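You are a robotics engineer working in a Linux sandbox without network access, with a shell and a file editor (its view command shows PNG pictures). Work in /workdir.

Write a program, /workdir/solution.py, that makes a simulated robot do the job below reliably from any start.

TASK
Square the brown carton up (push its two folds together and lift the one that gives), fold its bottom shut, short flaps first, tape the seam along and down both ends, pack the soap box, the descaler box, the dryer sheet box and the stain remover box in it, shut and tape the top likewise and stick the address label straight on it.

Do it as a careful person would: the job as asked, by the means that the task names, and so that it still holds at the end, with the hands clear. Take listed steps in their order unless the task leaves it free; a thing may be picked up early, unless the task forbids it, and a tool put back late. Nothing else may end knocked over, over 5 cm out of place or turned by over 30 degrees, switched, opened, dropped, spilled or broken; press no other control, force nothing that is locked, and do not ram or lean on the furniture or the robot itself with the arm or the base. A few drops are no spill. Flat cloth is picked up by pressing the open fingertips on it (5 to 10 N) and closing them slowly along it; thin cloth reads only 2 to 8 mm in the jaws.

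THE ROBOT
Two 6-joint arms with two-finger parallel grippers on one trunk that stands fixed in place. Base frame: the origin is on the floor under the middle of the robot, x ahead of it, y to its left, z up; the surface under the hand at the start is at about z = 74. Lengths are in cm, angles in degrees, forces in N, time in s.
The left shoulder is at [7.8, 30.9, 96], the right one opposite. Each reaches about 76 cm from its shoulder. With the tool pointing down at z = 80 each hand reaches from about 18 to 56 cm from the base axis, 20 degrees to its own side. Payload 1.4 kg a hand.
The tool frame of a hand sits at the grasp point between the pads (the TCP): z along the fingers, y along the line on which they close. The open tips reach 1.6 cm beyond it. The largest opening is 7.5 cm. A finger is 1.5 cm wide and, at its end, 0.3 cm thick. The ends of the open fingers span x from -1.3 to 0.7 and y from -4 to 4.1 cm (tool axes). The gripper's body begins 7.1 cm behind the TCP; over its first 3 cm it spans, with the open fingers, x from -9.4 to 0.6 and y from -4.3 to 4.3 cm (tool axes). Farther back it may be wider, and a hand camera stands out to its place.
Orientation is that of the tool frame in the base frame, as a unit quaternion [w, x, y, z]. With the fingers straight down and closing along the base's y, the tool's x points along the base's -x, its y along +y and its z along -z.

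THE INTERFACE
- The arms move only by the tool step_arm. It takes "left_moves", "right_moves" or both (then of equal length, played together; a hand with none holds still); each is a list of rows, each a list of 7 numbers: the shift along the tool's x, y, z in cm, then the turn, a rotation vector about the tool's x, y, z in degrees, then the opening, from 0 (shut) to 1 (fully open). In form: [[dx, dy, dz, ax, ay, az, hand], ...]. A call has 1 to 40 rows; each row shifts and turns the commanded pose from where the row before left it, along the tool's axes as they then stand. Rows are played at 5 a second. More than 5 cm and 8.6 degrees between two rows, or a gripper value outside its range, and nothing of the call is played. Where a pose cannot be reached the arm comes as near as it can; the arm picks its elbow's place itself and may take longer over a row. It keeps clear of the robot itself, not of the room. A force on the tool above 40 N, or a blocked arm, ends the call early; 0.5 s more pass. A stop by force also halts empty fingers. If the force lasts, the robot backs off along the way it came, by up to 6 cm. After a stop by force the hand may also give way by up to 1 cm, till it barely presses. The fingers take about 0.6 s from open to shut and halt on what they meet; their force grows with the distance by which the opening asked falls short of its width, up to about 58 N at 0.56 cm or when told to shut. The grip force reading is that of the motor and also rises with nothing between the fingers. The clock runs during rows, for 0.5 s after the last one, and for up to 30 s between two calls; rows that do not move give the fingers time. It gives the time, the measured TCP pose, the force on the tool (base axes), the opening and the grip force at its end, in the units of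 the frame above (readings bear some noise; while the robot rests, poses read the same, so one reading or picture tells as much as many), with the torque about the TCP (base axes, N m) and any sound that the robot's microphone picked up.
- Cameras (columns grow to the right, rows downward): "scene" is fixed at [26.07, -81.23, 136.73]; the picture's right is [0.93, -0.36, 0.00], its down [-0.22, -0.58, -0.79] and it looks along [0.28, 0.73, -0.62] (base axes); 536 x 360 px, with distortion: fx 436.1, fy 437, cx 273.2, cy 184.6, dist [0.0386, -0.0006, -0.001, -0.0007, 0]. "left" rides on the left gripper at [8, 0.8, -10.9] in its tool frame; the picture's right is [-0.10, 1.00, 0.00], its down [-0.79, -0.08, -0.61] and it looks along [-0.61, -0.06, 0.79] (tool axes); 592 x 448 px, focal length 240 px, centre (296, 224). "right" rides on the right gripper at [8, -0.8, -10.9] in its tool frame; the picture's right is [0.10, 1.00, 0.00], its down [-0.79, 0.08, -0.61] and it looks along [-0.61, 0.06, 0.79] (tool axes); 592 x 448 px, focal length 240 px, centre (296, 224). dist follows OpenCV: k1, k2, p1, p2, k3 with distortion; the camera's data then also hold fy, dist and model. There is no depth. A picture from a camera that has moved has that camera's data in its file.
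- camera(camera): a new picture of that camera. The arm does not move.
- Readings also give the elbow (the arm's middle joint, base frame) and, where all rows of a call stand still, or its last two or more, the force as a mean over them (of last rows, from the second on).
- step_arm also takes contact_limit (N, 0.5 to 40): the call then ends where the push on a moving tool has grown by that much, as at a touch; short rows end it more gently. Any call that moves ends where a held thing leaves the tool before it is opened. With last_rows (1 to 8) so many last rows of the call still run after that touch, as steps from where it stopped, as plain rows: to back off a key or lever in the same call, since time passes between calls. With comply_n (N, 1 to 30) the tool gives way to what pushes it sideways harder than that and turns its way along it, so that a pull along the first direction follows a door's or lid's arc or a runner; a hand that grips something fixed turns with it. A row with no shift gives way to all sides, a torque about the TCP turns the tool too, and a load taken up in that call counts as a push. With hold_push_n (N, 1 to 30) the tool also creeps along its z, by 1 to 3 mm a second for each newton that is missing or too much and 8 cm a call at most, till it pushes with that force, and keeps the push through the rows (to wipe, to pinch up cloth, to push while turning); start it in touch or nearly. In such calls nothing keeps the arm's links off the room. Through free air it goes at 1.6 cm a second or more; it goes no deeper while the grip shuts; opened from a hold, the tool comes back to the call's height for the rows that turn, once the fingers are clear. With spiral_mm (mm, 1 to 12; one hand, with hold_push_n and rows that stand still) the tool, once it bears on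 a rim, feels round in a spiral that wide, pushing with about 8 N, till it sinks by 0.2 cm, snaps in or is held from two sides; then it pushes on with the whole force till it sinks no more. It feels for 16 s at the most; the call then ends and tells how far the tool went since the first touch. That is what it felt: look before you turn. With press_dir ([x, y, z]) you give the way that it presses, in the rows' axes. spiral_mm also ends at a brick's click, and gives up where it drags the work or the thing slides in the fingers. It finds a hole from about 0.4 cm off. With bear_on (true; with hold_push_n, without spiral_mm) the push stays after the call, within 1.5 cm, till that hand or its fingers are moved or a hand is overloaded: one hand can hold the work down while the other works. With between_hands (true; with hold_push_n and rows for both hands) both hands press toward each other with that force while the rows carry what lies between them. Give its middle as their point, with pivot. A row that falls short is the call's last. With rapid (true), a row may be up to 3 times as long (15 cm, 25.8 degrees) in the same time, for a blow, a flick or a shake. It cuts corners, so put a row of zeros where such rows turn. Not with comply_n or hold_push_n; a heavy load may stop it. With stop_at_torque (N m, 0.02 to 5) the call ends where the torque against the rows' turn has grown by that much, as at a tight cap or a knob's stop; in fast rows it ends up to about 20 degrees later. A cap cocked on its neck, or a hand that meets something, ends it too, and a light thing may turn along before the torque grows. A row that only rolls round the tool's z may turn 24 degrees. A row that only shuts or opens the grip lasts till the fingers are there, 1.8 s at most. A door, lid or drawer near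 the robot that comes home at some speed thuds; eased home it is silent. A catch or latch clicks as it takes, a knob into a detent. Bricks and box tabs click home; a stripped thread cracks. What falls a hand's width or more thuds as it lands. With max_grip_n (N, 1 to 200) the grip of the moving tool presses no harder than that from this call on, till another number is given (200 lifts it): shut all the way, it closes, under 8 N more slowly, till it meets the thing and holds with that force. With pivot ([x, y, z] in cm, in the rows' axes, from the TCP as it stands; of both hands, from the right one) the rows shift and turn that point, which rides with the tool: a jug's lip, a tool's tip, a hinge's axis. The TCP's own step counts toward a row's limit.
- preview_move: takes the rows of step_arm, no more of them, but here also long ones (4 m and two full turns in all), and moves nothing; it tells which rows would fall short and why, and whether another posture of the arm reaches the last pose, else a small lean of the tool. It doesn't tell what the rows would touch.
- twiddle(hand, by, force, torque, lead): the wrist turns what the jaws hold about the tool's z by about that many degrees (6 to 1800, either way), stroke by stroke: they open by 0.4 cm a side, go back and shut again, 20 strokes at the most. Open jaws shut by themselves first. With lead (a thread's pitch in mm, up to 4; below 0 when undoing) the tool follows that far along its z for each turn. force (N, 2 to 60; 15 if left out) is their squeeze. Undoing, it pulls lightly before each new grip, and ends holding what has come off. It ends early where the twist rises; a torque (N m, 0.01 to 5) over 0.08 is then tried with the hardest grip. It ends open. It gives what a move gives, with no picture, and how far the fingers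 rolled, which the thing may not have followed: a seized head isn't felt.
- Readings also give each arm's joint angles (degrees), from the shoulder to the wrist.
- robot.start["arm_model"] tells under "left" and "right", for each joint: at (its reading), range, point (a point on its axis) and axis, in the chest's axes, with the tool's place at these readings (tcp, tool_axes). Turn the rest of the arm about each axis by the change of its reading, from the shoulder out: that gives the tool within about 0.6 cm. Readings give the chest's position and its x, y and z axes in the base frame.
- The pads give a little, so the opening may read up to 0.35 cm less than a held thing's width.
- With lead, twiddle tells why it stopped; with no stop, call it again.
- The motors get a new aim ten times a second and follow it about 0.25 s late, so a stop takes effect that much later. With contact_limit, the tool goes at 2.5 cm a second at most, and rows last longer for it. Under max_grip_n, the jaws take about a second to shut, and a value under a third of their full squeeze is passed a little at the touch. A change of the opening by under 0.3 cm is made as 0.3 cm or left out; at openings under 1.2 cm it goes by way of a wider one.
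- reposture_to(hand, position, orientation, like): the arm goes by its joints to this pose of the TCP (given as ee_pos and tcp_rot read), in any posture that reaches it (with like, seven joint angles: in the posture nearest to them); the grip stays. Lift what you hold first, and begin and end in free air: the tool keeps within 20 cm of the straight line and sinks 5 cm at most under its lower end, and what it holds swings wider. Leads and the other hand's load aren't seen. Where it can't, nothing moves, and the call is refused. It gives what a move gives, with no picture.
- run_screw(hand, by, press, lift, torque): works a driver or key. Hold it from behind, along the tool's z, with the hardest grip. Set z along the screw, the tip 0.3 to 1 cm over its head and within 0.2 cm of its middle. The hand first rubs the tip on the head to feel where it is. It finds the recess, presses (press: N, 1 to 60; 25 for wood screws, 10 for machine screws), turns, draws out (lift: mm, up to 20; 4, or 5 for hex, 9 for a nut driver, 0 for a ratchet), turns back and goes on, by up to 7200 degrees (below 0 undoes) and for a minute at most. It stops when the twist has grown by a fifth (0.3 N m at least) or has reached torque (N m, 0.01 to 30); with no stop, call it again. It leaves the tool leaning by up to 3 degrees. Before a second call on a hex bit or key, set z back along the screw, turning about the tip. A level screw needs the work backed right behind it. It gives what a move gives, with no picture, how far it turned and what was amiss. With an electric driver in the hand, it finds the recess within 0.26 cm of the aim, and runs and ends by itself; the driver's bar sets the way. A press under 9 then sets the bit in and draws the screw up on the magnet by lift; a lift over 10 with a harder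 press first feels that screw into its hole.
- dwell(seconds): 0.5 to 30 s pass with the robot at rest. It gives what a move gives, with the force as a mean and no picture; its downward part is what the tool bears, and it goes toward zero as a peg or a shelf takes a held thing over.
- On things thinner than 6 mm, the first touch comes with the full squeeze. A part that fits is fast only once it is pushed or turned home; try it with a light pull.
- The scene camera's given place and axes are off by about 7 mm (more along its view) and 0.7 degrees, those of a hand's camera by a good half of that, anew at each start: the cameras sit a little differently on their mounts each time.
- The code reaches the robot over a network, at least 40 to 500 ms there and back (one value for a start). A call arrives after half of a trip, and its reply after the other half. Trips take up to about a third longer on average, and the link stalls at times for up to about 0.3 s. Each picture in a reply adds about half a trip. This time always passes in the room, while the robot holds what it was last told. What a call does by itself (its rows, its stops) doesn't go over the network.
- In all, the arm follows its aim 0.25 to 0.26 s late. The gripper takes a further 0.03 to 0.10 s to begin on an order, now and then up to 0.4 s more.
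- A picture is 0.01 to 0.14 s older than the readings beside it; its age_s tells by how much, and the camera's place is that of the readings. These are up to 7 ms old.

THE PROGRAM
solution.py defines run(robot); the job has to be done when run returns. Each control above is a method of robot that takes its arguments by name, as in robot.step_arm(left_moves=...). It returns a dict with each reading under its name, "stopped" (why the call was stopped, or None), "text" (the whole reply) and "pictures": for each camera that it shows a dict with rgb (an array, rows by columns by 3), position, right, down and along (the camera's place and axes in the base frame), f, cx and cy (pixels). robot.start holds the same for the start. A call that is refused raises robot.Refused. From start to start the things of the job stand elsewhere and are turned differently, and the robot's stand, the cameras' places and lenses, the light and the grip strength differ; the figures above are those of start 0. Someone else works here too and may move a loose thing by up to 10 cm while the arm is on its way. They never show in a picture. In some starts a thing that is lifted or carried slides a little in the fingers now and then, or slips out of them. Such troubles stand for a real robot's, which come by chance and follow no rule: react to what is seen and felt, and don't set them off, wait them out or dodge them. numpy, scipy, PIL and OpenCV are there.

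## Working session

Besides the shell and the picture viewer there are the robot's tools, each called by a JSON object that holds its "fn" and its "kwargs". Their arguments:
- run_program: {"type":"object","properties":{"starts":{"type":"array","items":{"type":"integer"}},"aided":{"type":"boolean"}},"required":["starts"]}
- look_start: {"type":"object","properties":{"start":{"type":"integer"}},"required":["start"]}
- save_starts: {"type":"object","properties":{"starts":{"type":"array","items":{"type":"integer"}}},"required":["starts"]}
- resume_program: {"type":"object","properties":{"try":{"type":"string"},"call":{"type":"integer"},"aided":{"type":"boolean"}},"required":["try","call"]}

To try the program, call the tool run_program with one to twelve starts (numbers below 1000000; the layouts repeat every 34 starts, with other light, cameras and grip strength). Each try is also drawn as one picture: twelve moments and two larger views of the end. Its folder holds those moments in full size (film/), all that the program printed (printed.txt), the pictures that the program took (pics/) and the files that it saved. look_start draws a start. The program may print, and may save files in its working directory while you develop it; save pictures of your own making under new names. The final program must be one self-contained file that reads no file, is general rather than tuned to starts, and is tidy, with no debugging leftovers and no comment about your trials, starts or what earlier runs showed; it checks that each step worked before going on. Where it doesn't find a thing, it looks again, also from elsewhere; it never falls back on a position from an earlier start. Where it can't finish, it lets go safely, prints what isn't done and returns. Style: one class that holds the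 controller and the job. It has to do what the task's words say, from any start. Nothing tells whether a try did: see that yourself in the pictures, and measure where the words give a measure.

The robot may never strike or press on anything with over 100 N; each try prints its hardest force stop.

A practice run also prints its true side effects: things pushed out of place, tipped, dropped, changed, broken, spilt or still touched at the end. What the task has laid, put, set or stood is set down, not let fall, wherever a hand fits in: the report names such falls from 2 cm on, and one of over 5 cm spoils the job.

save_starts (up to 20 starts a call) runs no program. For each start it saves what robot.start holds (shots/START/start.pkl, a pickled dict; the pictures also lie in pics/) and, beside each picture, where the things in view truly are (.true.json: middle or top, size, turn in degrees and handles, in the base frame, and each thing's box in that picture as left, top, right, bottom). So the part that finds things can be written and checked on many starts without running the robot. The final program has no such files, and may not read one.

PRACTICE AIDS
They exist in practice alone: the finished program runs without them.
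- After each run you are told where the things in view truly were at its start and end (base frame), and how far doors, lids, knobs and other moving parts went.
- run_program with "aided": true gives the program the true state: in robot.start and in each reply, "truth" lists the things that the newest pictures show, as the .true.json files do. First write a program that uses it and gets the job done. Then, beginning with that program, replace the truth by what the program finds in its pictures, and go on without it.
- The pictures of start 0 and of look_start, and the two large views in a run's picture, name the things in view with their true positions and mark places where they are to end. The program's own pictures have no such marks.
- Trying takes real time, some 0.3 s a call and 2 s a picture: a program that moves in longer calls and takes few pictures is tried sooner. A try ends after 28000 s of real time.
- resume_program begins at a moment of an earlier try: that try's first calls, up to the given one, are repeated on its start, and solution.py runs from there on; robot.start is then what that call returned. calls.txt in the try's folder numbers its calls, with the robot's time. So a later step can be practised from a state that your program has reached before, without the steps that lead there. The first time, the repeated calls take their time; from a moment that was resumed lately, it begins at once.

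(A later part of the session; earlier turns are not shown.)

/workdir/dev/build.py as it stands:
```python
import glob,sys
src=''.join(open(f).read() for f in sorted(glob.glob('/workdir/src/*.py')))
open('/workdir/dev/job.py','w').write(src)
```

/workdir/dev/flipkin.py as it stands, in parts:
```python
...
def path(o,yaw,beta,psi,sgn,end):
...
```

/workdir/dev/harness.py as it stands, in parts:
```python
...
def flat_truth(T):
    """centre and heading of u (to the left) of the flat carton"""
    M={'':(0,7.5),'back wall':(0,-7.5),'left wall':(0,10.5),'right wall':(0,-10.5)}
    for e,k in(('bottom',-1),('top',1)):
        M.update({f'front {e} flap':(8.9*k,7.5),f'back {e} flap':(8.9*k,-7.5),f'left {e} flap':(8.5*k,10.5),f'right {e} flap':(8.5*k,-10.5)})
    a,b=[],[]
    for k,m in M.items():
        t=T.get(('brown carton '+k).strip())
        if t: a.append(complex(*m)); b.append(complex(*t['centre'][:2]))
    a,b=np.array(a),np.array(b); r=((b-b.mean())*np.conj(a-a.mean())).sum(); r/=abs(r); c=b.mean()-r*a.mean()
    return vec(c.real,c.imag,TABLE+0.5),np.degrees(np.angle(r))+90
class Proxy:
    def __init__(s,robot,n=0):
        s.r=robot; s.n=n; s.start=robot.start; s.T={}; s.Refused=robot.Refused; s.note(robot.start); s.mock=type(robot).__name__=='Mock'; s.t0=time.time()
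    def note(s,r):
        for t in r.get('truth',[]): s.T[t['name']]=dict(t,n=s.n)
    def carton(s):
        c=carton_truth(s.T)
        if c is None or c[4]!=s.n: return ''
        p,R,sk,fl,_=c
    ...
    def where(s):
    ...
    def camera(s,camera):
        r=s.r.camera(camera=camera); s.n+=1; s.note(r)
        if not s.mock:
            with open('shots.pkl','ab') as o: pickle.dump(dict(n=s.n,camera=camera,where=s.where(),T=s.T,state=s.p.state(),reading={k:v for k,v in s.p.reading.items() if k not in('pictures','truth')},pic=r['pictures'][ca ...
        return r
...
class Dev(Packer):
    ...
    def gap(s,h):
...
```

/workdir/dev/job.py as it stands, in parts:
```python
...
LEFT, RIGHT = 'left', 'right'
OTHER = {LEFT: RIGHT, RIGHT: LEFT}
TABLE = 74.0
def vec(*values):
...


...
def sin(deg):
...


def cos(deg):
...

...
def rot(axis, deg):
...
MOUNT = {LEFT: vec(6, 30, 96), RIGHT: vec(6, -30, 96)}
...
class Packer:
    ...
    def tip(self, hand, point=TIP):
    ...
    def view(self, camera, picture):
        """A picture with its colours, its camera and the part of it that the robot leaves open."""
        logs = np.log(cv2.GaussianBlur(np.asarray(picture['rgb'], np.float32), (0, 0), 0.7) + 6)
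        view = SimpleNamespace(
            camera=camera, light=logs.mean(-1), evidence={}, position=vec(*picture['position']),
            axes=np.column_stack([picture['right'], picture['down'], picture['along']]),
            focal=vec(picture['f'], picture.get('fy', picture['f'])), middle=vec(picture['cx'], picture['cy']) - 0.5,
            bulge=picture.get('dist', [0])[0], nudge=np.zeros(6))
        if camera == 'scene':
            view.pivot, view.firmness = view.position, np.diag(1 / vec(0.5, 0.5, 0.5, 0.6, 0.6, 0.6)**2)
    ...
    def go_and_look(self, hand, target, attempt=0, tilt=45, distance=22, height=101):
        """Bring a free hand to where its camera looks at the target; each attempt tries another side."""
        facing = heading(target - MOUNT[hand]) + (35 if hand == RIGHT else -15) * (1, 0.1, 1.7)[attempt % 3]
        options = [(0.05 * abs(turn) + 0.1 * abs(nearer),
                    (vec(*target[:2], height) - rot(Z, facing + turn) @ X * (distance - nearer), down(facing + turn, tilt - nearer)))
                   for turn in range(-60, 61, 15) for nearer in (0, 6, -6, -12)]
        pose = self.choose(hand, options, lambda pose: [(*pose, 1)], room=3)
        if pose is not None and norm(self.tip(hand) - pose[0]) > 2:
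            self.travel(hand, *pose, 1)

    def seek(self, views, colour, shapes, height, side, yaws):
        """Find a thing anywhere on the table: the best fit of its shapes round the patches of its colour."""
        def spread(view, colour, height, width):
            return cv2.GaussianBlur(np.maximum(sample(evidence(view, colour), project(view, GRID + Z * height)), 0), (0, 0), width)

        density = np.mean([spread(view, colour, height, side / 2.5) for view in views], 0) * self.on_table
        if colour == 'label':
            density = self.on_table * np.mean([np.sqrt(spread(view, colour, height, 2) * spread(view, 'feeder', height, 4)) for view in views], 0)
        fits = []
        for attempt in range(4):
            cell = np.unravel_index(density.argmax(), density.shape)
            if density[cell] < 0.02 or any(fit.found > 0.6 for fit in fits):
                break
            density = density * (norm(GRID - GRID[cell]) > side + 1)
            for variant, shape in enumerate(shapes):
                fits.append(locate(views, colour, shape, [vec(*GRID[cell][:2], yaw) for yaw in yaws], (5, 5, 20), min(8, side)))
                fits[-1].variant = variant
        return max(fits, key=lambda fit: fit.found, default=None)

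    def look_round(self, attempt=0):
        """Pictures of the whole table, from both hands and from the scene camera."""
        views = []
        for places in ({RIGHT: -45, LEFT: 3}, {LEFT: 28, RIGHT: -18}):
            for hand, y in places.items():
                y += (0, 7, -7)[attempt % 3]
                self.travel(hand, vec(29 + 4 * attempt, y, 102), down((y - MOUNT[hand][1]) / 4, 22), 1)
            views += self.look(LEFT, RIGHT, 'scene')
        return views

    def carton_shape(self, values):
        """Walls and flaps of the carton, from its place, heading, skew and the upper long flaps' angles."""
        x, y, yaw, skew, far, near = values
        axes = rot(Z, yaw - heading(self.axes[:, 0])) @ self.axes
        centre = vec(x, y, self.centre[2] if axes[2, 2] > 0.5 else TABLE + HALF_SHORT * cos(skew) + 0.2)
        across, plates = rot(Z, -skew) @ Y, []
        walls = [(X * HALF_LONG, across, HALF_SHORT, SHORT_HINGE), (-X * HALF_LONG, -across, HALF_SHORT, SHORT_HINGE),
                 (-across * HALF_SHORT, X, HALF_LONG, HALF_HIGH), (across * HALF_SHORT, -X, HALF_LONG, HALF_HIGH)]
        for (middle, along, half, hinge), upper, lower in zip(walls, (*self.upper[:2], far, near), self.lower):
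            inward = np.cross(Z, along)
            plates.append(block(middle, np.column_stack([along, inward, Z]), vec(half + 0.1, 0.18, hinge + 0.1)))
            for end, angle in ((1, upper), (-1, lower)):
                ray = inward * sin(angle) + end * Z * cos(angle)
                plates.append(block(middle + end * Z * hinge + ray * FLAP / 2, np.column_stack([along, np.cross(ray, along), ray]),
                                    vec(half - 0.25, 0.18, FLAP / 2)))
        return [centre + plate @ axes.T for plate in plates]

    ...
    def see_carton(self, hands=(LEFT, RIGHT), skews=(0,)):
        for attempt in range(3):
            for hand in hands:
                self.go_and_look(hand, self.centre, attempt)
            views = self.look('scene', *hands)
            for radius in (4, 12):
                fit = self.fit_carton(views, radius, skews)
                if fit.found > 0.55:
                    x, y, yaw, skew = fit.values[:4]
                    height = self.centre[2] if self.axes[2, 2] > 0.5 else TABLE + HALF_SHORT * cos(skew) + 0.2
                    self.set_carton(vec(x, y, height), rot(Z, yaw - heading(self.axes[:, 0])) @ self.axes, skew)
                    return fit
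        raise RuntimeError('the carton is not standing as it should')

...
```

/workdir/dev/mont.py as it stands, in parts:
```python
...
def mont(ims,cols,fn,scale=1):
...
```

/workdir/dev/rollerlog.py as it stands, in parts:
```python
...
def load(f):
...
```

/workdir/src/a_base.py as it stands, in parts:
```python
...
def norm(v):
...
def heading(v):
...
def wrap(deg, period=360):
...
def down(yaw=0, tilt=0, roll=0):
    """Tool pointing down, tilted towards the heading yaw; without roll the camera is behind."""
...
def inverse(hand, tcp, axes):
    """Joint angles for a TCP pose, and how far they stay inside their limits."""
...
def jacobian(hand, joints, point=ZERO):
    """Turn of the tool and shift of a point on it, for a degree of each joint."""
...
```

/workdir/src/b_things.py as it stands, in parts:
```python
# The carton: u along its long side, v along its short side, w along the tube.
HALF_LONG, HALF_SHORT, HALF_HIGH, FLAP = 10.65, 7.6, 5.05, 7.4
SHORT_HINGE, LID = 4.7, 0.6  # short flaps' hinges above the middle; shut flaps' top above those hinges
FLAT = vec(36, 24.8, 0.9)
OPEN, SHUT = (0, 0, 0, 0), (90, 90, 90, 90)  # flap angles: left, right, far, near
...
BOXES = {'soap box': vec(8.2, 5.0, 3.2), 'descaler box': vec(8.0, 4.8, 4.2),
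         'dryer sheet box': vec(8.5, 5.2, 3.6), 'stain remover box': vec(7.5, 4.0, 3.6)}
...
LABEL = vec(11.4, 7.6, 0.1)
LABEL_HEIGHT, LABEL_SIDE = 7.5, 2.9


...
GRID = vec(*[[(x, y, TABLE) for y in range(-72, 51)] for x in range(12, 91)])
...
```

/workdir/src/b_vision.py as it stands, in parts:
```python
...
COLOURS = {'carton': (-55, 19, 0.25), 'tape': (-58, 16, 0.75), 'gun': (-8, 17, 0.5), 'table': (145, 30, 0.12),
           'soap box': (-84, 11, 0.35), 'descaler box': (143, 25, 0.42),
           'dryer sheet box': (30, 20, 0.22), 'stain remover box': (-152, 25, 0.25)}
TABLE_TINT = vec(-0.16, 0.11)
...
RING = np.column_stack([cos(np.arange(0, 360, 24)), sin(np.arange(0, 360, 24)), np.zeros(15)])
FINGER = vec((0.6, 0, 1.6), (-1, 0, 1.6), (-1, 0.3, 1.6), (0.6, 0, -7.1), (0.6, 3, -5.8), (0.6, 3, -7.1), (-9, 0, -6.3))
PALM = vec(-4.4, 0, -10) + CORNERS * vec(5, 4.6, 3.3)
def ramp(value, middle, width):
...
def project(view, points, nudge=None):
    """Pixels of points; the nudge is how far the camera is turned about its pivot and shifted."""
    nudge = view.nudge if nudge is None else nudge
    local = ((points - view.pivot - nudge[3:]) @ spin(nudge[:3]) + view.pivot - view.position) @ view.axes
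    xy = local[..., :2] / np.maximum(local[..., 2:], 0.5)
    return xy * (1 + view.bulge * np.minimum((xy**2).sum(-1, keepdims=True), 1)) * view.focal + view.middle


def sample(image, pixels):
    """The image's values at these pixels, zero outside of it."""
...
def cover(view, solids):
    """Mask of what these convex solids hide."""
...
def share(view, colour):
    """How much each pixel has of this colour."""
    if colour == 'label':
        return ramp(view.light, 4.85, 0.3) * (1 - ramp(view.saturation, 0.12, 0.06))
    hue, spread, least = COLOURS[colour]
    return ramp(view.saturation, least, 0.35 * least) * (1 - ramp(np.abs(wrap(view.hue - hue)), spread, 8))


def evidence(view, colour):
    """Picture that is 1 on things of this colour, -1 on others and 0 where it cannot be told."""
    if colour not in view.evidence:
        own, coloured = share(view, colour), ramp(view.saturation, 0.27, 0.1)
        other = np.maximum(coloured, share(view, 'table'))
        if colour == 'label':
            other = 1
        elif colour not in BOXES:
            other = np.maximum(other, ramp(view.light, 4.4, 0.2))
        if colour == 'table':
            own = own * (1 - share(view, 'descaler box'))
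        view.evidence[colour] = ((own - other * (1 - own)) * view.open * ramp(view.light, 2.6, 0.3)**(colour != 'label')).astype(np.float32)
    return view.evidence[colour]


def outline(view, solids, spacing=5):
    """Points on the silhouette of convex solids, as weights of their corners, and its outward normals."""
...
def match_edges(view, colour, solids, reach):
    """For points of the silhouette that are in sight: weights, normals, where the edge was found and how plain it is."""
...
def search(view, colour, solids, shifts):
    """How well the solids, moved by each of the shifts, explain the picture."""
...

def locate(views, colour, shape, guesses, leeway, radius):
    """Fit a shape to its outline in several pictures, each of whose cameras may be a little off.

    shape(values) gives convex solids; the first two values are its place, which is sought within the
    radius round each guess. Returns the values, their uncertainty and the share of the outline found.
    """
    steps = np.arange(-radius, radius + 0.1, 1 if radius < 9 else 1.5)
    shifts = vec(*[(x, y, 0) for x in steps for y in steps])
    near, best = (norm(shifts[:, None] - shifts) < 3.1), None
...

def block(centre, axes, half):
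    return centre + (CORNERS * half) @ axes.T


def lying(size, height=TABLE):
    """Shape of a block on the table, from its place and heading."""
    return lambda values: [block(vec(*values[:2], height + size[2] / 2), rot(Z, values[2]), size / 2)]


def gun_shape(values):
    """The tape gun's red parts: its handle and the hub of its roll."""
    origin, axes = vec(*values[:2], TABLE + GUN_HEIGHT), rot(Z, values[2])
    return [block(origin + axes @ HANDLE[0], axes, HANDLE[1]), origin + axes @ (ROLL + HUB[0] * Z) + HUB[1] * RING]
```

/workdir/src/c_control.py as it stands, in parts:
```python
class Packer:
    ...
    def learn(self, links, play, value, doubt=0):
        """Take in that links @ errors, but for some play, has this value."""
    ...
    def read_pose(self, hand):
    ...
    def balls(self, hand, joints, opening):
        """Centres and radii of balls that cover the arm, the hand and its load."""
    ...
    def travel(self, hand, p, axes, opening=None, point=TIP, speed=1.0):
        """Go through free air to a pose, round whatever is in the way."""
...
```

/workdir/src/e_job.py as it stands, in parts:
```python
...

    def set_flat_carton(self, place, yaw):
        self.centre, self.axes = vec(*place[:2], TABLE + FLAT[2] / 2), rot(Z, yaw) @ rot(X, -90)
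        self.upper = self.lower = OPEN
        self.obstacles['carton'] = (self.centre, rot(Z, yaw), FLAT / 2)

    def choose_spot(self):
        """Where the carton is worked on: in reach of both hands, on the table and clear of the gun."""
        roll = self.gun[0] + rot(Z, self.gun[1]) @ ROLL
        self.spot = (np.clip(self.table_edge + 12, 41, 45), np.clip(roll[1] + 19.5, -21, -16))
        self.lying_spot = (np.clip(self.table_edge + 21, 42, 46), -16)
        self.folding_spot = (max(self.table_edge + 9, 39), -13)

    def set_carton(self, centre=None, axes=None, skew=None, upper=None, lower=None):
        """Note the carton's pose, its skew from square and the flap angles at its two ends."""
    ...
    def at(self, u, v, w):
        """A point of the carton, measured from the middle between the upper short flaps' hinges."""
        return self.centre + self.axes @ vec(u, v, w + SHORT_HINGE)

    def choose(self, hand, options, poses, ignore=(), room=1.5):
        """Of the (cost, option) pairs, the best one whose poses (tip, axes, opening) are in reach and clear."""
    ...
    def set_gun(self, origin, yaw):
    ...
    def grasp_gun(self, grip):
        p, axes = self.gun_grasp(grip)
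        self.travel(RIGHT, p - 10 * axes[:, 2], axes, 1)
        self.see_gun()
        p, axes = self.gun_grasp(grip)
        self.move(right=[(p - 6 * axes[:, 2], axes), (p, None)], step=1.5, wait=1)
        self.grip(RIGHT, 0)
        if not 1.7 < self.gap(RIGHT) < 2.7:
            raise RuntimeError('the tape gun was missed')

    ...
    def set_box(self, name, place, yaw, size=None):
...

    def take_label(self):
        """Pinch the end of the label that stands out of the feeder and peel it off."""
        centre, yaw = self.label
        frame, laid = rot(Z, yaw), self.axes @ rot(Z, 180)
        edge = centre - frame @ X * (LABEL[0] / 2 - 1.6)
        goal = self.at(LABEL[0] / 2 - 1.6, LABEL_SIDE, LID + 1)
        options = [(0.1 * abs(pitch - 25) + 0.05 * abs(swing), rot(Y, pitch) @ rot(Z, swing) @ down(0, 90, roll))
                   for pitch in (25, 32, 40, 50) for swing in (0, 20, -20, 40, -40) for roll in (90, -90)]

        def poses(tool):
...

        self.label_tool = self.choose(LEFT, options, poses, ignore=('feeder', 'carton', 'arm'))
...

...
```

View /workdir/tmp/m.png

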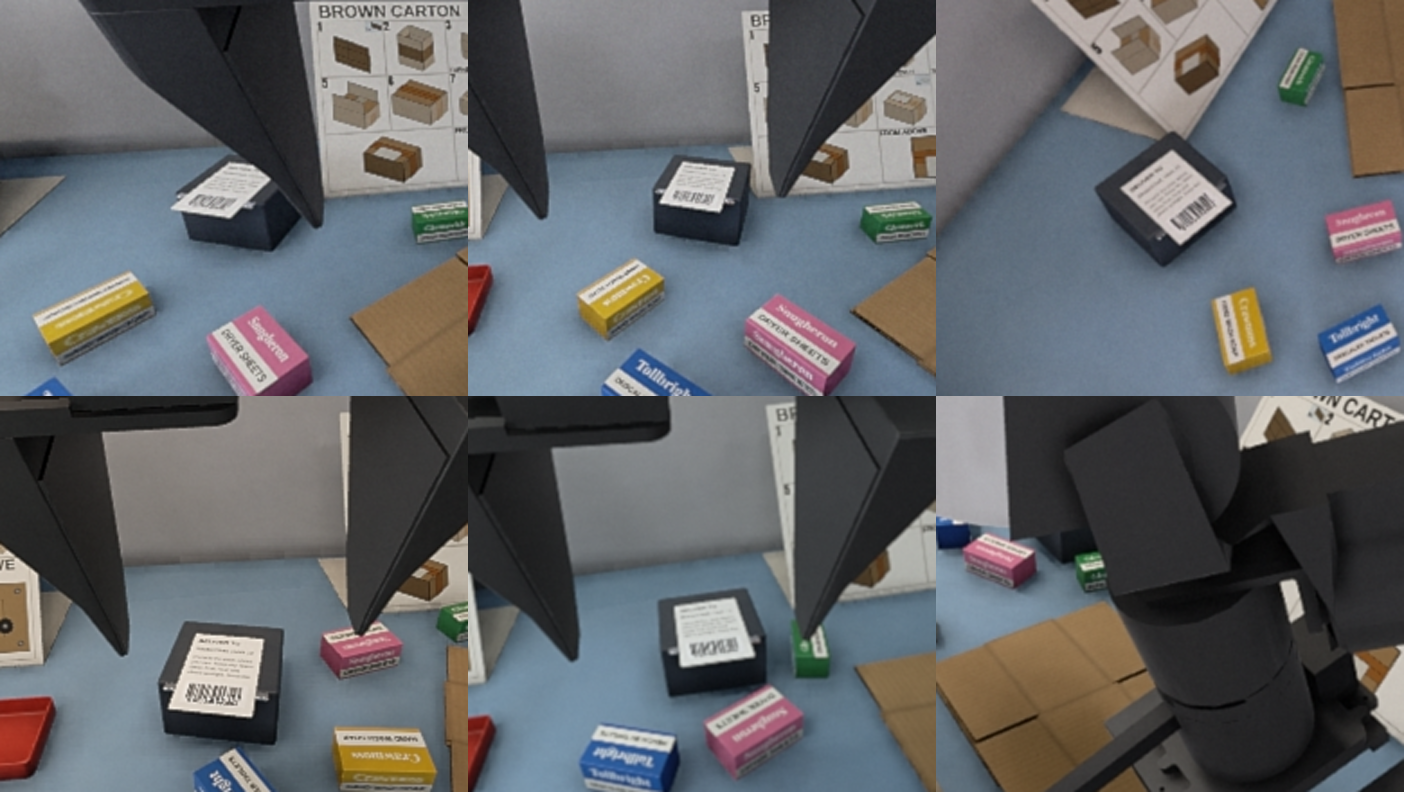

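```bash
cd /workdir; python - <<'E'
f='src/b_vision.py'; s=open(f).read()
s=s.replace('''    if colour == 'label':
        return ramp(view.light, 4.85, 0.3) * (1 - ramp(view.saturation, 0.12, 0.06))
''','''    if colour == 'label':
        return ramp(view.light - view.level, 0.1, 0.3) * (1 - ramp(view.saturation, 0.15, 0.06))
    if colour == 'feeder':
        return 1 - ramp(view.light - view.level, -0.6, 0.3)
''')
s=s.replace('''        if colour == 'label':
            other = 1
        elif colour not in BOXES:
            other = np.maximum(other, ramp(view.light, 4.4, 0.2))
        if colour == 'table':
            own = own * (1 - share(view, 'descaler box'))
        view.evidence[colour] = ((own - other * (1 - own)) * view.open * ramp(view.light, 2.6, 0.3)**(colour != 'label')).astype(np.float32)
''','''        if colour not in BOXES:
            other = np.maximum(other, ramp(view.light, 4.4, 0.2))
        if colour == 'table':
            own = own * (1 - share(view, 'descaler box')) * (1 - share(view, 'feeder'))
        telling = (own - other * (1 - own)) * ramp(view.light, 2.6, 0.3) if colour in COLOURS else 2 * own - 1
        view.evidence[colour] = (telling * view.open).astype(np.float32)
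''')
a=s.index("def locate("); b=s.index("def block(")
s=s[:a]+'''def locate(views, errors, colour, shape, guesses, leeway, radius):
    """Fit a shape to its outline in several pictures, each of whose cameras may be a little off.

    shape(values) gives convex solids; the first two values are its place, which is sought within the
    radius round each guess. The result has the values, the cameras' nudges and the share of the outline found.
    """
    links, play = np.vstack([view.links for view in views]), np.concatenate([view.play for view in views])
    nudges, spread = links @ errors.mean, links @ errors.spread @ links.T + np.diag(play**2)
    steps = np.linspace(-radius, radius, 2 * min(radius, 8) + 1)
    shifts = vec(*[(x, y, 0) for x in steps for y in steps])
    near, best = [], None
    for view, nudge, variance in zip(views, nudges.reshape(-1, 6), np.diag(spread).reshape(-1, 6)):
        view.nudge = nudge
        sway = np.radians(np.sqrt(variance[:3].max())) * norm(vec(*guesses[0][:2], TABLE) - view.pivot)
        near.append(norm(shifts[:, None] - shifts) < min(1 + 3 * sway, 7))
    for guess in guesses:
        scores = vec(*[search(view, colour, shape(guess), shifts) for view in views]) - 0.004 * norm(shifts)
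        total = sum(np.where(close, np.maximum(score, 0), 0).max(1) + 0.2 * score for score, close in zip(scores, near))
        if best is None or total.max() > best[0]:
            best = (total.max(), guess, total.argmax(), scores)
    _, start, index, scores = best
    own = [np.where(close[index], score, -9).argmax() if score[close[index]].max() > 0.15 else index for score, close in zip(scores, near)]
    count, fitted = len(start), [SimpleNamespace(**vars(view)) for view in views]
    state = prior = np.r_[start[:2] + shifts[index, :2], start[2:], nudges]
    firmness = block_diag(np.diag(1 / vec(*leeway)**2), np.linalg.inv(spread))
    for turn, reach in enumerate((7, 7, 5, 3, 3, 2)):
        solids = shape(state[:count])
        matches = [match_edges(view, colour, [solid + (shifts[i] - shifts[index]) * (turn == 0) for solid in solids], reach)
                   for view, i in zip(fitted, own)]

        def misfit(values, corners=np.vstack(solids)):
            return np.concatenate([((project(view, weights @ corners, nudge) - found) * normals).sum(1) for view, nudge,
                                   (weights, normals, found, _) in zip(views, values[count:].reshape(-1, 6), matches)])

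        trust = np.concatenate([ramp(plain, 0.35, 0.3) / (1 + len(plain) / 25) for *_, plain in matches])
        misses, probes = misfit(state), state + 0.01 * np.eye(len(state))
        slopes = (np.column_stack([misfit(probe, np.vstack(shape(probe[:count]))) for probe in probes[:count]]
                                  + [misfit(probe) for probe in probes[count:]]) - misses[:, None]) / 0.01
        step = 0 * state
        for scale in ((30, 8, 3) if turn == 0 else (reach, reach / 2, reach / 2)):
            weighted = slopes.T * trust / (1 + ((misses + slopes @ step) / scale)**2)
            normal = weighted @ slopes + firmness
            step = np.linalg.solve(normal, firmness @ (prior - state) - weighted @ misses)
        state = state + step
        for view, nudge in zip(fitted, state[count:].reshape(-1, 6)):
            view.nudge = nudge
    plain, covariance = np.concatenate([plain for *_, plain in matches]), np.linalg.inv(normal)
    return SimpleNamespace(values=state[:count], doubt=np.sqrt(np.diag(covariance))[:count], views=fitted,
                           lesson=(links, play, state[count:], covariance[count:, count:]),
                           found=((plain > 0.25) & (np.abs(misses + slopes @ step) < 1.8)).sum() / (len(plain) + 5))


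'''+s[b:]
open(f,'w').write(s)

f='src/b_things.py'; s=open(f).read()
s=s.replace("HALF_LONG, HALF_SHORT, HALF_HIGH, FLAP = 10.65, 7.6, 5.05, 7.4","HALF_LONG, HALF_SHORT, HALF_HIGH, FLAP, CARD = 10.65, 7.6, 5.05, 7.4, 0.35\nCREASES = (10.5, 7.5)  # u and v of the upright creases, on the walls' inner faces")
s=s.replace("FLAT = vec(36, 24.8, 0.9)","FLAT_SKEW = 88")
s=s.replace("LABEL_HEIGHT, LABEL_SIDE = 7.5, 2.9","LABEL_HEIGHT, LABEL_SIDE = 7.5, 2.9\nFEEDER = (vec(2.6, 0, -3.75), vec(5.9, 6, 3.75))  # from the label's middle, x away from its free end")
open(f,'w').write(s)
E
cat > src/d_vision.py <<'E'

    # ------------------------------------------------------------------ looking

    def view(self, camera, picture):
        """A picture with its colours, its camera and the part of it that the robot leaves open."""
        logs = np.log(cv2.GaussianBlur(np.asarray(picture['rgb'], np.float32), (0, 0), 0.7) + 6)
        view = SimpleNamespace(
            camera=camera, light=logs.mean(-1), evidence={}, position=vec(*picture['position']),
            axes=np.column_stack([picture['right'], picture['down'], picture['along']]),
            focal=vec(picture['f'], picture.get('fy', picture['f'])), middle=vec(picture['cx'], picture['cy']) - 0.5,
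            bulge=picture.get('dist', [0])[0], links=np.zeros((6, 30)), play=np.repeat((0.05, 0.03), 3))
        view.pivot = view.position
        if camera != 'scene':
            tcp, axes = self.read_pose(camera)
            view.pivot, view.play = tcp, np.repeat((0.4, 0.15), 3)
            view.links[:, OFFSETS[camera]] = jacobian(camera, inverse(camera, tcp, axes)[0])
        swing = np.radians(np.cross(view.axes.T, view.pivot - view.position).T)
        view.links[:, MOUNTS[camera]] = np.block([[view.axes, np.zeros((3, 3))], [swing, view.axes]])
        view.nudge = view.links @ self.errors.mean

        tint = logs[..., [0, 2]] - logs[..., 1:2]
        table = project(view, GRID[22:52, 17:108].reshape(-1, 3))
        samples = np.column_stack([sample(np.ascontiguousarray(plane), table) for plane in (tint[..., 0], tint[..., 1], view.light)])
        samples = samples[(norm(samples[:, :2] - TABLE_TINT - self.casts.get(camera, 0)) < 0.11) & (samples[:, 2] > 4)]
        if len(samples) > 200:
            self.casts.setdefault(camera, np.median(samples[:, :2], 0) - TABLE_TINT)
        view.level = np.median(samples[:, 2]) if len(samples) > 30 else 4.75
        tint = tint - self.casts.get(camera, 0)
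        view.saturation, view.hue = norm(tint), heading(np.moveaxis(tint, -1, 0))

        solids = []
        for hand in OTHER:
            tcp, axes = self.pose(hand)
            if hand == camera:
                finger = FINGER + Y * self.gap(hand) / 2
                solids += [tcp + part @ axes.T for part in (finger, finger * vec(1, -1, 1), PALM)]
                continue
            for centre, radius in zip(*self.balls(hand, inverse(hand, tcp, axes)[0], self.gap(hand) / 7.5)):
                if (centre - view.position) @ view.axes[:, 2] > radius:
                    solids.append(centre + (radius + 1) * RING @ view.axes.T)
        view.open = 1 - cv2.dilate(cover(view, solids), np.ones((9, 9)))
        return view

    def look(self, *cameras):
        return [self.view(camera, self.robot.camera(camera=camera)['pictures'][camera]) for camera in cameras]

    def go_and_look(self, hand, target, attempt=0, tilt=45, distance=22, height=101):
        """Bring a free hand to where its camera looks at the target; each attempt tries another side."""
        facing = heading(target - MOUNT[hand]) + (35 if hand == RIGHT else -15) * (1, 0.1, 1.7)[attempt % 3]
        options = [(0.05 * abs(turn) + 0.1 * abs(nearer),
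                    (vec(*target[:2], height) - rot(Z, facing + turn) @ X * (distance - nearer), down(facing + turn, tilt - nearer)))
                   for turn in range(-60, 61, 15) for nearer in (0, 6, -6, -12)]
        pose = self.choose(hand, options, lambda pose: [(*pose, 1)], room=3)
        if pose is not None and norm(self.tip(hand) - pose[0]) > 2:
            self.travel(hand, *pose, 1)

    def look_round(self, attempt=0):
        """Pictures of the whole table, from both hands and from the scene camera."""
        views = []
        for places, tilt in (({RIGHT: -45, LEFT: 3}, 24), ({LEFT: 24, RIGHT: -18}, 38)):
            for hand, y in places.items():
                y += (0, 7, -7)[attempt % 3]
                self.travel(hand, vec(26 + tilt / 6 + 3 * attempt, y, 103), down((y - MOUNT[hand][1]) / 4, tilt), 1)
            views += self.look(LEFT, RIGHT, 'scene')
        return views

    def trust(self, fit, least):
        """Whether enough of a fit's outline was found; if so, it also tells how the cameras sit."""
        if fit is None or fit.found < least:
            return False
        self.learn(*fit.lesson)
        return True

    def seek(self, views, colour, shapes, height, side, yaws):
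        """Find a thing anywhere on the table: the best fit of its shapes round the patches of its colour."""
        def patches(view, colour, width):
            return cv2.GaussianBlur(np.maximum(sample(evidence(view, colour), project(view, GRID + Z * height)), 0), (0, 0), width)

        maps = [patches(view, colour, side / 2.5) for view in views]
        if colour == 'label':
            maps = [np.sqrt(white * patches(view, 'feeder', 4)) for white, view in zip(maps, views)]
        density, fits = np.mean(maps, 0) * self.on_table, []
        for attempt in range(4):
            cell = np.unravel_index(density.argmax(), density.shape)
            if density[cell] < 0.01 or any(fit.found > 0.6 for fit in fits):
                break
            density = density * (norm(GRID - GRID[cell]) > side + 1)
            for variant, shape in enumerate(shapes):
                fits.append(locate(views, self.errors, colour, shape, [vec(*GRID[cell][:2], yaw) for yaw in yaws], (5, 5, 20), min(10, side)))
                fits[-1].variant = variant
        return max(fits, key=lambda fit: fit.found, default=None)

    def find(self, what, views, *wanted, least=0.4):
        """Seek a thing in these pictures and then in new ones, from other places."""
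        for attempt in range(3):
            fit = self.seek(views if views and not attempt else self.look_round(attempt), *wanted)
            if self.trust(fit, least):
                return fit
        raise RuntimeError(f'the {what} was not found')

    def find_flat_carton(self, views=None):
        self.set_carton(vec(45, 0, 0), rot(Z, 90) @ rot(X, -90), FLAT_SKEW, OPEN, OPEN)
        shape = [lambda values: self.carton_shape((*values, FLAT_SKEW, 0, 0))]
        self.take_carton_pose(*self.find('flat carton', views, 'carton', shape, 0.5, 18, range(40, 141, 10), least=0.55).values, FLAT_SKEW)

    def find_gun(self, views=None):
        x, y, yaw = self.find('tape gun', views, 'gun', [gun_shape], 4, 9, range(-30, 71, 10), least=0.5).values
        self.set_gun((x, y), yaw)

    def find_box(self, name, views=None):
        sizes = [BOXES[name][order] for order in ([[0, 1, 2]] if views else [[0, 1, 2], [0, 2, 1], [1, 2, 0]])]
        fit = self.find(name, views, name, [lying(size) for size in sizes], 2, 5, range(0, 180, 20), least=0.33)
        self.set_box(name, fit.values, fit.values[2], sizes[fit.variant])

    def find_label(self, views=None):
        self.set_label(*self.find('label', views, 'label', [label_shape], LABEL_HEIGHT, 7, range(-45, 46, 15)).values)

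    def bare_table(self, views):
        return np.max([sample(evidence(view, 'table'), project(view, GRID)) for view in views], 0) > 0.5

    def survey(self):
        """Find the table, the things of the job and what else stands about."""
        first = [self.view(camera, picture) for camera, picture in self.robot.start['pictures'].items()]
        views = self.look_round()
        bare = cv2.morphologyEx(self.bare_table(views).astype(np.uint8), cv2.MORPH_OPEN, np.ones((5, 5)))
        outlines = cv2.findContours(bare, cv2.RETR_EXTERNAL, cv2.CHAIN_APPROX_SIMPLE)[0]
        self.on_table = cv2.fillConvexPoly(0 * bare, cv2.convexHull(max(outlines, key=cv2.contourArea)), 1)
        self.find_flat_carton(views)
        self.find_gun(views)
        self.find_label(views)
        for name in BOXES:
            self.find_box(name, views)
        for view in first + views:
            view.nudge = view.links @ self.errors.mean
        things = [block(centre, axes, half + 1.5) for centre, axes, half in self.obstacles.values()]
        xs, ys, bare = GRID[:, 0, 0], GRID[0, :, 1], self.bare_table(first + views)
        strange = ~bare & (np.max([sample(view.open * (1 - cover(view, things)), project(view, GRID)) for view in views], 0) > 0.9)
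        middle = np.abs(ys + 15) < 42
        self.table_edge = xs[(bare[:, middle].mean(1) > 0.35).argmax()]
        back = min(xs[(xs > self.table_edge + 30) & (strange[:, middle].sum(1) > 18)], default=xs[-1])
        left = min(ys[(ys > 20) & (strange[(xs > self.table_edge + 3) & (xs < back - 4)].sum(0) > 2)], default=ys[-1])
        self.obstacles['back'] = (vec(back + 20, 0, TABLE), np.eye(3), vec(20, 100, 27))
        self.obstacles['left'] = (vec(self.table_edge + 30, left + 20, TABLE), np.eye(3), vec(30, 20, 7))
        self.gun_home = self.gun
        self.choose_spot()

    def carton_shape(self, values):
        """Walls and flaps of the carton, from its place, heading, skew and the upper long flaps' angles."""
        x, y, yaw, skew, far, near = values
        across, plates = rot(Z, -skew) @ Y, []
        long, short = CREASES
        walls = [(X * long, across, short, SHORT_HINGE), (-X * long, -across, short, SHORT_HINGE),
                 (-across * short, X, long, HALF_HIGH), (across * short, -X, long, HALF_HIGH)]
        for (middle, along, half, hinge), upper, lower in zip(walls, (*self.upper[:2], far, near), self.lower):
            inward = vec(-along[1], along[0], 0)
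            plates.append(block(middle - inward * CARD / 2, np.column_stack([along, inward, Z]), vec(half, CARD / 2, hinge)))
            for end, angle in ((1, upper), (-1, lower)):
                ray, inner = (inward * sin(a) + end * Z * cos(a) for a in (angle, angle + 90))
                plates.append(block(middle + end * Z * hinge + (ray * FLAP - inner * CARD) / 2,
                                    np.column_stack([along, inner, ray]), vec(half - 0.25, CARD / 2, FLAP / 2)))
        centre, axes = self.carton_pose(x, y, yaw, skew)
        return [centre + plate @ axes.T for plate in plates]

    def carton_pose(self, x, y, yaw, skew):
        """Centre and axes of the carton, resting on the table the way it does."""
        if self.axes[2, 2] < 0.5:
            height = CARD + CREASES[1] * cos(skew)
        else:
            height = HALF_HIGH + (CARD if self.lower == SHUT else FLAP)
        return vec(x, y, TABLE + height), rot(Z, yaw - heading(self.axes[:, 0])) @ self.axes

    def take_carton_pose(self, x, y, yaw, skew):
        self.set_carton(*self.carton_pose(x, y, yaw, skew), skew)

    def fit_carton(self, views, radius, skews=(0,)):
        yaw = heading(self.axes[:, 0])
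        guesses = [vec(*self.centre[:2], yaw + turn, self.skew + skew, *self.upper[2:])
                   for turn in ((0, -12, 12, -24, 24) if radius > 5 else (0,)) for skew in skews]
        flaps = 12 if 10 < self.upper[2] < 80 else 3
        skew = 0.1 if self.skew == FLAT_SKEW else 2 if max(self.upper + self.lower) > 60 else 10
        return locate(views, self.errors, 'carton', self.carton_shape, guesses, (4, 4, 10, skew, flaps, flaps), radius)

    def see_carton(self, hands=(LEFT, RIGHT), skews=(0,)):
        for attempt in range(3):
            for hand in hands:
                self.go_and_look(hand, self.centre, attempt)
            views = self.look('scene', *hands)
            for radius in (4, 12):
                fit = self.fit_carton(views, radius, skews)
                if self.trust(fit, 0.6):
                    self.take_carton_pose(*fit.values[:4])
                    return
        raise RuntimeError('the carton is not standing as it should')

    def see_folds(self):
        fit = self.fit_carton(self.look(LEFT, RIGHT, 'scene'), 4)
        if not self.trust(fit, 0.6):
            return False
        self.take_carton_pose(*fit.values[:3], FLAT_SKEW)
        return True

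    def see_seam(self):
        fit = self.fit_carton(self.look(LEFT, RIGHT, 'scene'), 2)
        if fit.found > 0.55:
            self.take_carton_pose(*fit.values[:4])

    def see_again(self, hand, colour, shape, values, least):
        """Place and heading of a thing that the hand is about to take, or None if it is not there."""
        views = self.look(hand, 'scene')
        for radius, turns in ((3, (0,)), (12, range(-45, 46, 15))):
            fit = locate(views, self.errors, colour, shape, [vec(*values) + turn * Z for turn in turns], (3, 3, 15), radius)
            if fit.doubt[:2].max() < 1 and self.trust(fit, least):
                return fit.values
        return None

    def see_gun(self):
        values = self.see_again(RIGHT, 'gun', gun_shape, (*self.gun[0][:2], self.gun[1]), 0.5)
        if values is None:
            self.find_gun()
        else:
            self.set_gun(values, values[2])

    def see_box(self, hand, name):
        centre, axes, _ = self.obstacles[name]
        values = self.see_again(hand, name, lying(self.sizes[name]), (*centre[:2], heading(axes[:, 0])), 0.4)
        if values is None:
            self.find_box(name)
        else:
            self.set_box(name, values, values[2])

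    def see_label(self):
        values = self.see_again(LEFT, 'label', label_shape, (*self.label[0][:2], self.label[1]), 0.45)
        if values is None:
            self.find_label()
        else:
            self.set_label(*values)
E
python - <<'E'
f='/workdir/src/b_vision.py'; s=open(f).read()
s=s.replace('''def lying(size, height=TABLE):''','''def lying(size, height=TABLE):''')
s=s.replace('''def gun_shape(values):''','''def label_shape(values):
    return lying(LABEL, TABLE + LABEL_HEIGHT)(values)


def gun_shape(values):''')
open(f,'w').write(s)
f='/workdir/src/e_job.py'; s=open(f).read()
a=s.index("    def set_flat_carton"); b=s.index("    def choose_spot")
s=s[:a]+s[b:]
s=s.replace("return self.centre + self.axes @ vec(u, v, w + SHORT_HINGE)","return self.centre + self.axes @ vec(u + v * sin(self.skew), v * cos(self.skew), w + SHORT_HINGE)")
s=s.replace('''    def take_label(self):''','''    def set_label(self, x, y, yaw):
        self.label = (vec(x, y, TABLE + LABEL_HEIGHT), yaw)
        self.obstacles['feeder'] = (self.label[0] + rot(Z, yaw) @ FEEDER[0], rot(Z, yaw), FEEDER[1])

    def take_label(self):''')
open(f,'w').write(s)
E
python dev/build.py
cat > dev/vt.py <<'E'
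"""survey test on saved pictures"""
import sys; sys.path.insert(0,'/workdir/dev')
from harness import *
from mont import mont
def shots(d):
    f=open(f'/workdir/runs/{d}/shots.pkl','rb')
    while True:
        try: yield pickle.load(f)
        except EOFError: return
class R0:
    def __init__(s,st): s.start=st
def overlay(v,solids,im=None,col=(0,255,0),s=1):
    im=cv2.resize(v.rgb[:,:,::-1],None,fx=s,fy=s) if im is None else im
    w,n=outline(v,solids,3)
    for q in project(v,w@np.vstack(solids)):
        if np.abs(q).max()<3000: cv2.circle(im,tuple(np.round((q+.5)*s-.5).astype(int)),0,col,1)
    return im
class P(Packer):
    def look_round(s,attempt=0):
        if attempt: raise RuntimeError('again')
        V=[]
        for sh in s.shots[:6]:
            s.reading=sh['reading']; v=s.view(sh['camera'],sh['pic']); v.rgb=np.array(sh['pic']['rgb']); V.append(v)
        s.V=V; return V
    def find(s,what,views,colour,shapes,*a,**k):
        f=s.seek(views,colour,shapes,*a); s.fits[what]=(f,shapes[0]); s.trust(f,0.4); return f
if __name__=='__main__':
    for d in sys.argv[1:]:
        t0=time.time(); S=[s for s,_ in zip(shots(d),range(6))]; n=int(d.split('start')[1])
        try: st=pickle.load(open(f'/workdir/runs/{d}/start.pkl','rb'))
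        except OSError: st=pickle.load(open(f'/workdir/shots/{n}/start.pkl','rb'))
        p=P(R0(st)); p.shots=S; p.fits={}; p.survey(); T=S[-1]['T']
        print(d,survey_report(p,T),' q',' '.join('%.2f'%f.found for f,_ in p.fits.values()),'%.0fs'%(time.time()-t0)); print('   ',p.errors.mean[:12],np.sqrt(np.diag(p.errors.spread))[:6])
        ims=[]
        for i in range(6):
            im=None
            for f,sh in p.fits.values(): im=overlay(f.views[i],sh(f.values),im)
            ims.append(im if p.V[i].camera=='scene' else im[::-1,::-1])
        mont(ims,3,f'/workdir/tmp/v{n}.png')
E
python - <<'E'
f='/workdir/dev/harness.py'; s=open(f).read()
s=s.replace("class Proxy:",'''def thing_truth(T,name):
    if name=='carton': c,y=flat_truth(T); return vec(*c[:2],y)
    t=T.get({'gun':'red tape gun','label':'address label'}.get(name,name))
    if t is None: return np.full(3,np.nan)
    return vec(*(t['handles'][0] if name=='gun' else t['centre'])[:2],t['yaw']+90*(name=='label'))
def belief(p,name):
    if name=='carton': return vec(*p.centre[:2],heading(p.axes[:,0]))
    if name in('gun','label'): c,y=getattr(p,name); return vec(*c[:2],y)
    c,R,_=p.obstacles[name]; return vec(*c[:2],heading(R[:,0]))
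def thing_error(p,T,name):
    e=belief(p,name)-thing_truth(T,name); e[2]=wrap(e[2],180); return e
def survey_report(p,T):
    return ' '.join(f'{n[:4]}{thing_error(p,T,n)}' for n in('carton','gun','label',*BOXES))+f" edge {p.table_edge:.0f} back {p.obstacles['back'][0][0]-20:.0f} left {p.obstacles['left'][0][1]-20:.0f}"
class Proxy:''')
open(f,'w').write(s)
E
export OMP_NUM_THREADS=1 OPENBLAS_NUM_THREADS=1; python dev/vt.py 071_start3 071_start16 071_start8
```

```text
071_start3 cart[-0.7 -0.  -0.3] gun[-0.4 -0.1  1.5] labe[-1.1 -0.  -0.3] soap[-0.4  0.3 -0.3] desc[-0.2  0.2 -2.9] drye[-0.8  0.3  2. ] stai[-0.7  0.6  0.7] edge 25 back 69 left 50  q 0.99 0.81 0.87 0.37 0.40 0.74 0.88 4s
    [-1.1  0.2 -0.6  2.  -2.3  0.8  0.   0.3 -0.9  1.2  0.1  1. ] [0.5 0.7 1.1 0.8 0.4 0.6]
071_start16 cart[-0.4 -0.2 -0.1] gun[  8.7 102.9  66.2] labe[-0.3 -0.3 -0.1] soap[-0.2 -0.1 -0.1] desc[ 0.1 -0.4 -0.7] drye[-0.1 -0.3 -0.3] stai[-0.3 -0.2 -0.6] edge 25 back 69 left 47  q 0.93 0.43 0.93 0.76 0.54 0.75 0.63 4s
    [ 0.7  1.2 -1.6  1.2  1.6 -0.1 -0.1 -0.7  0.   0.1  0.5 -0.5] [0.5 0.7 1.  0.7 0.4 0.6]
071_start8 cart[ 0.1 -0.2 -0.5] gun[ 0.3 -0.7 -0.3] labe[-0.1 -0.5  0.1] soap[-0.1 -0.6  0.5] desc[ 0.2 -0.4 -0.5] drye[ 0.4 -0.5  0.3] stai[ 0.6 -0.5  2.1] edge 30 back 74 left 45  q 0.96 0.85 0.93 0.60 0.66 0.92 0.41 3s
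    [ 0.  -1.1  1.1 -4.2  1.8 -0.8  0.1  1.1 -1.8  3.1  2.1 -0.5] [0.5 0.6 0.9 0.7 0.4 0.6]
```

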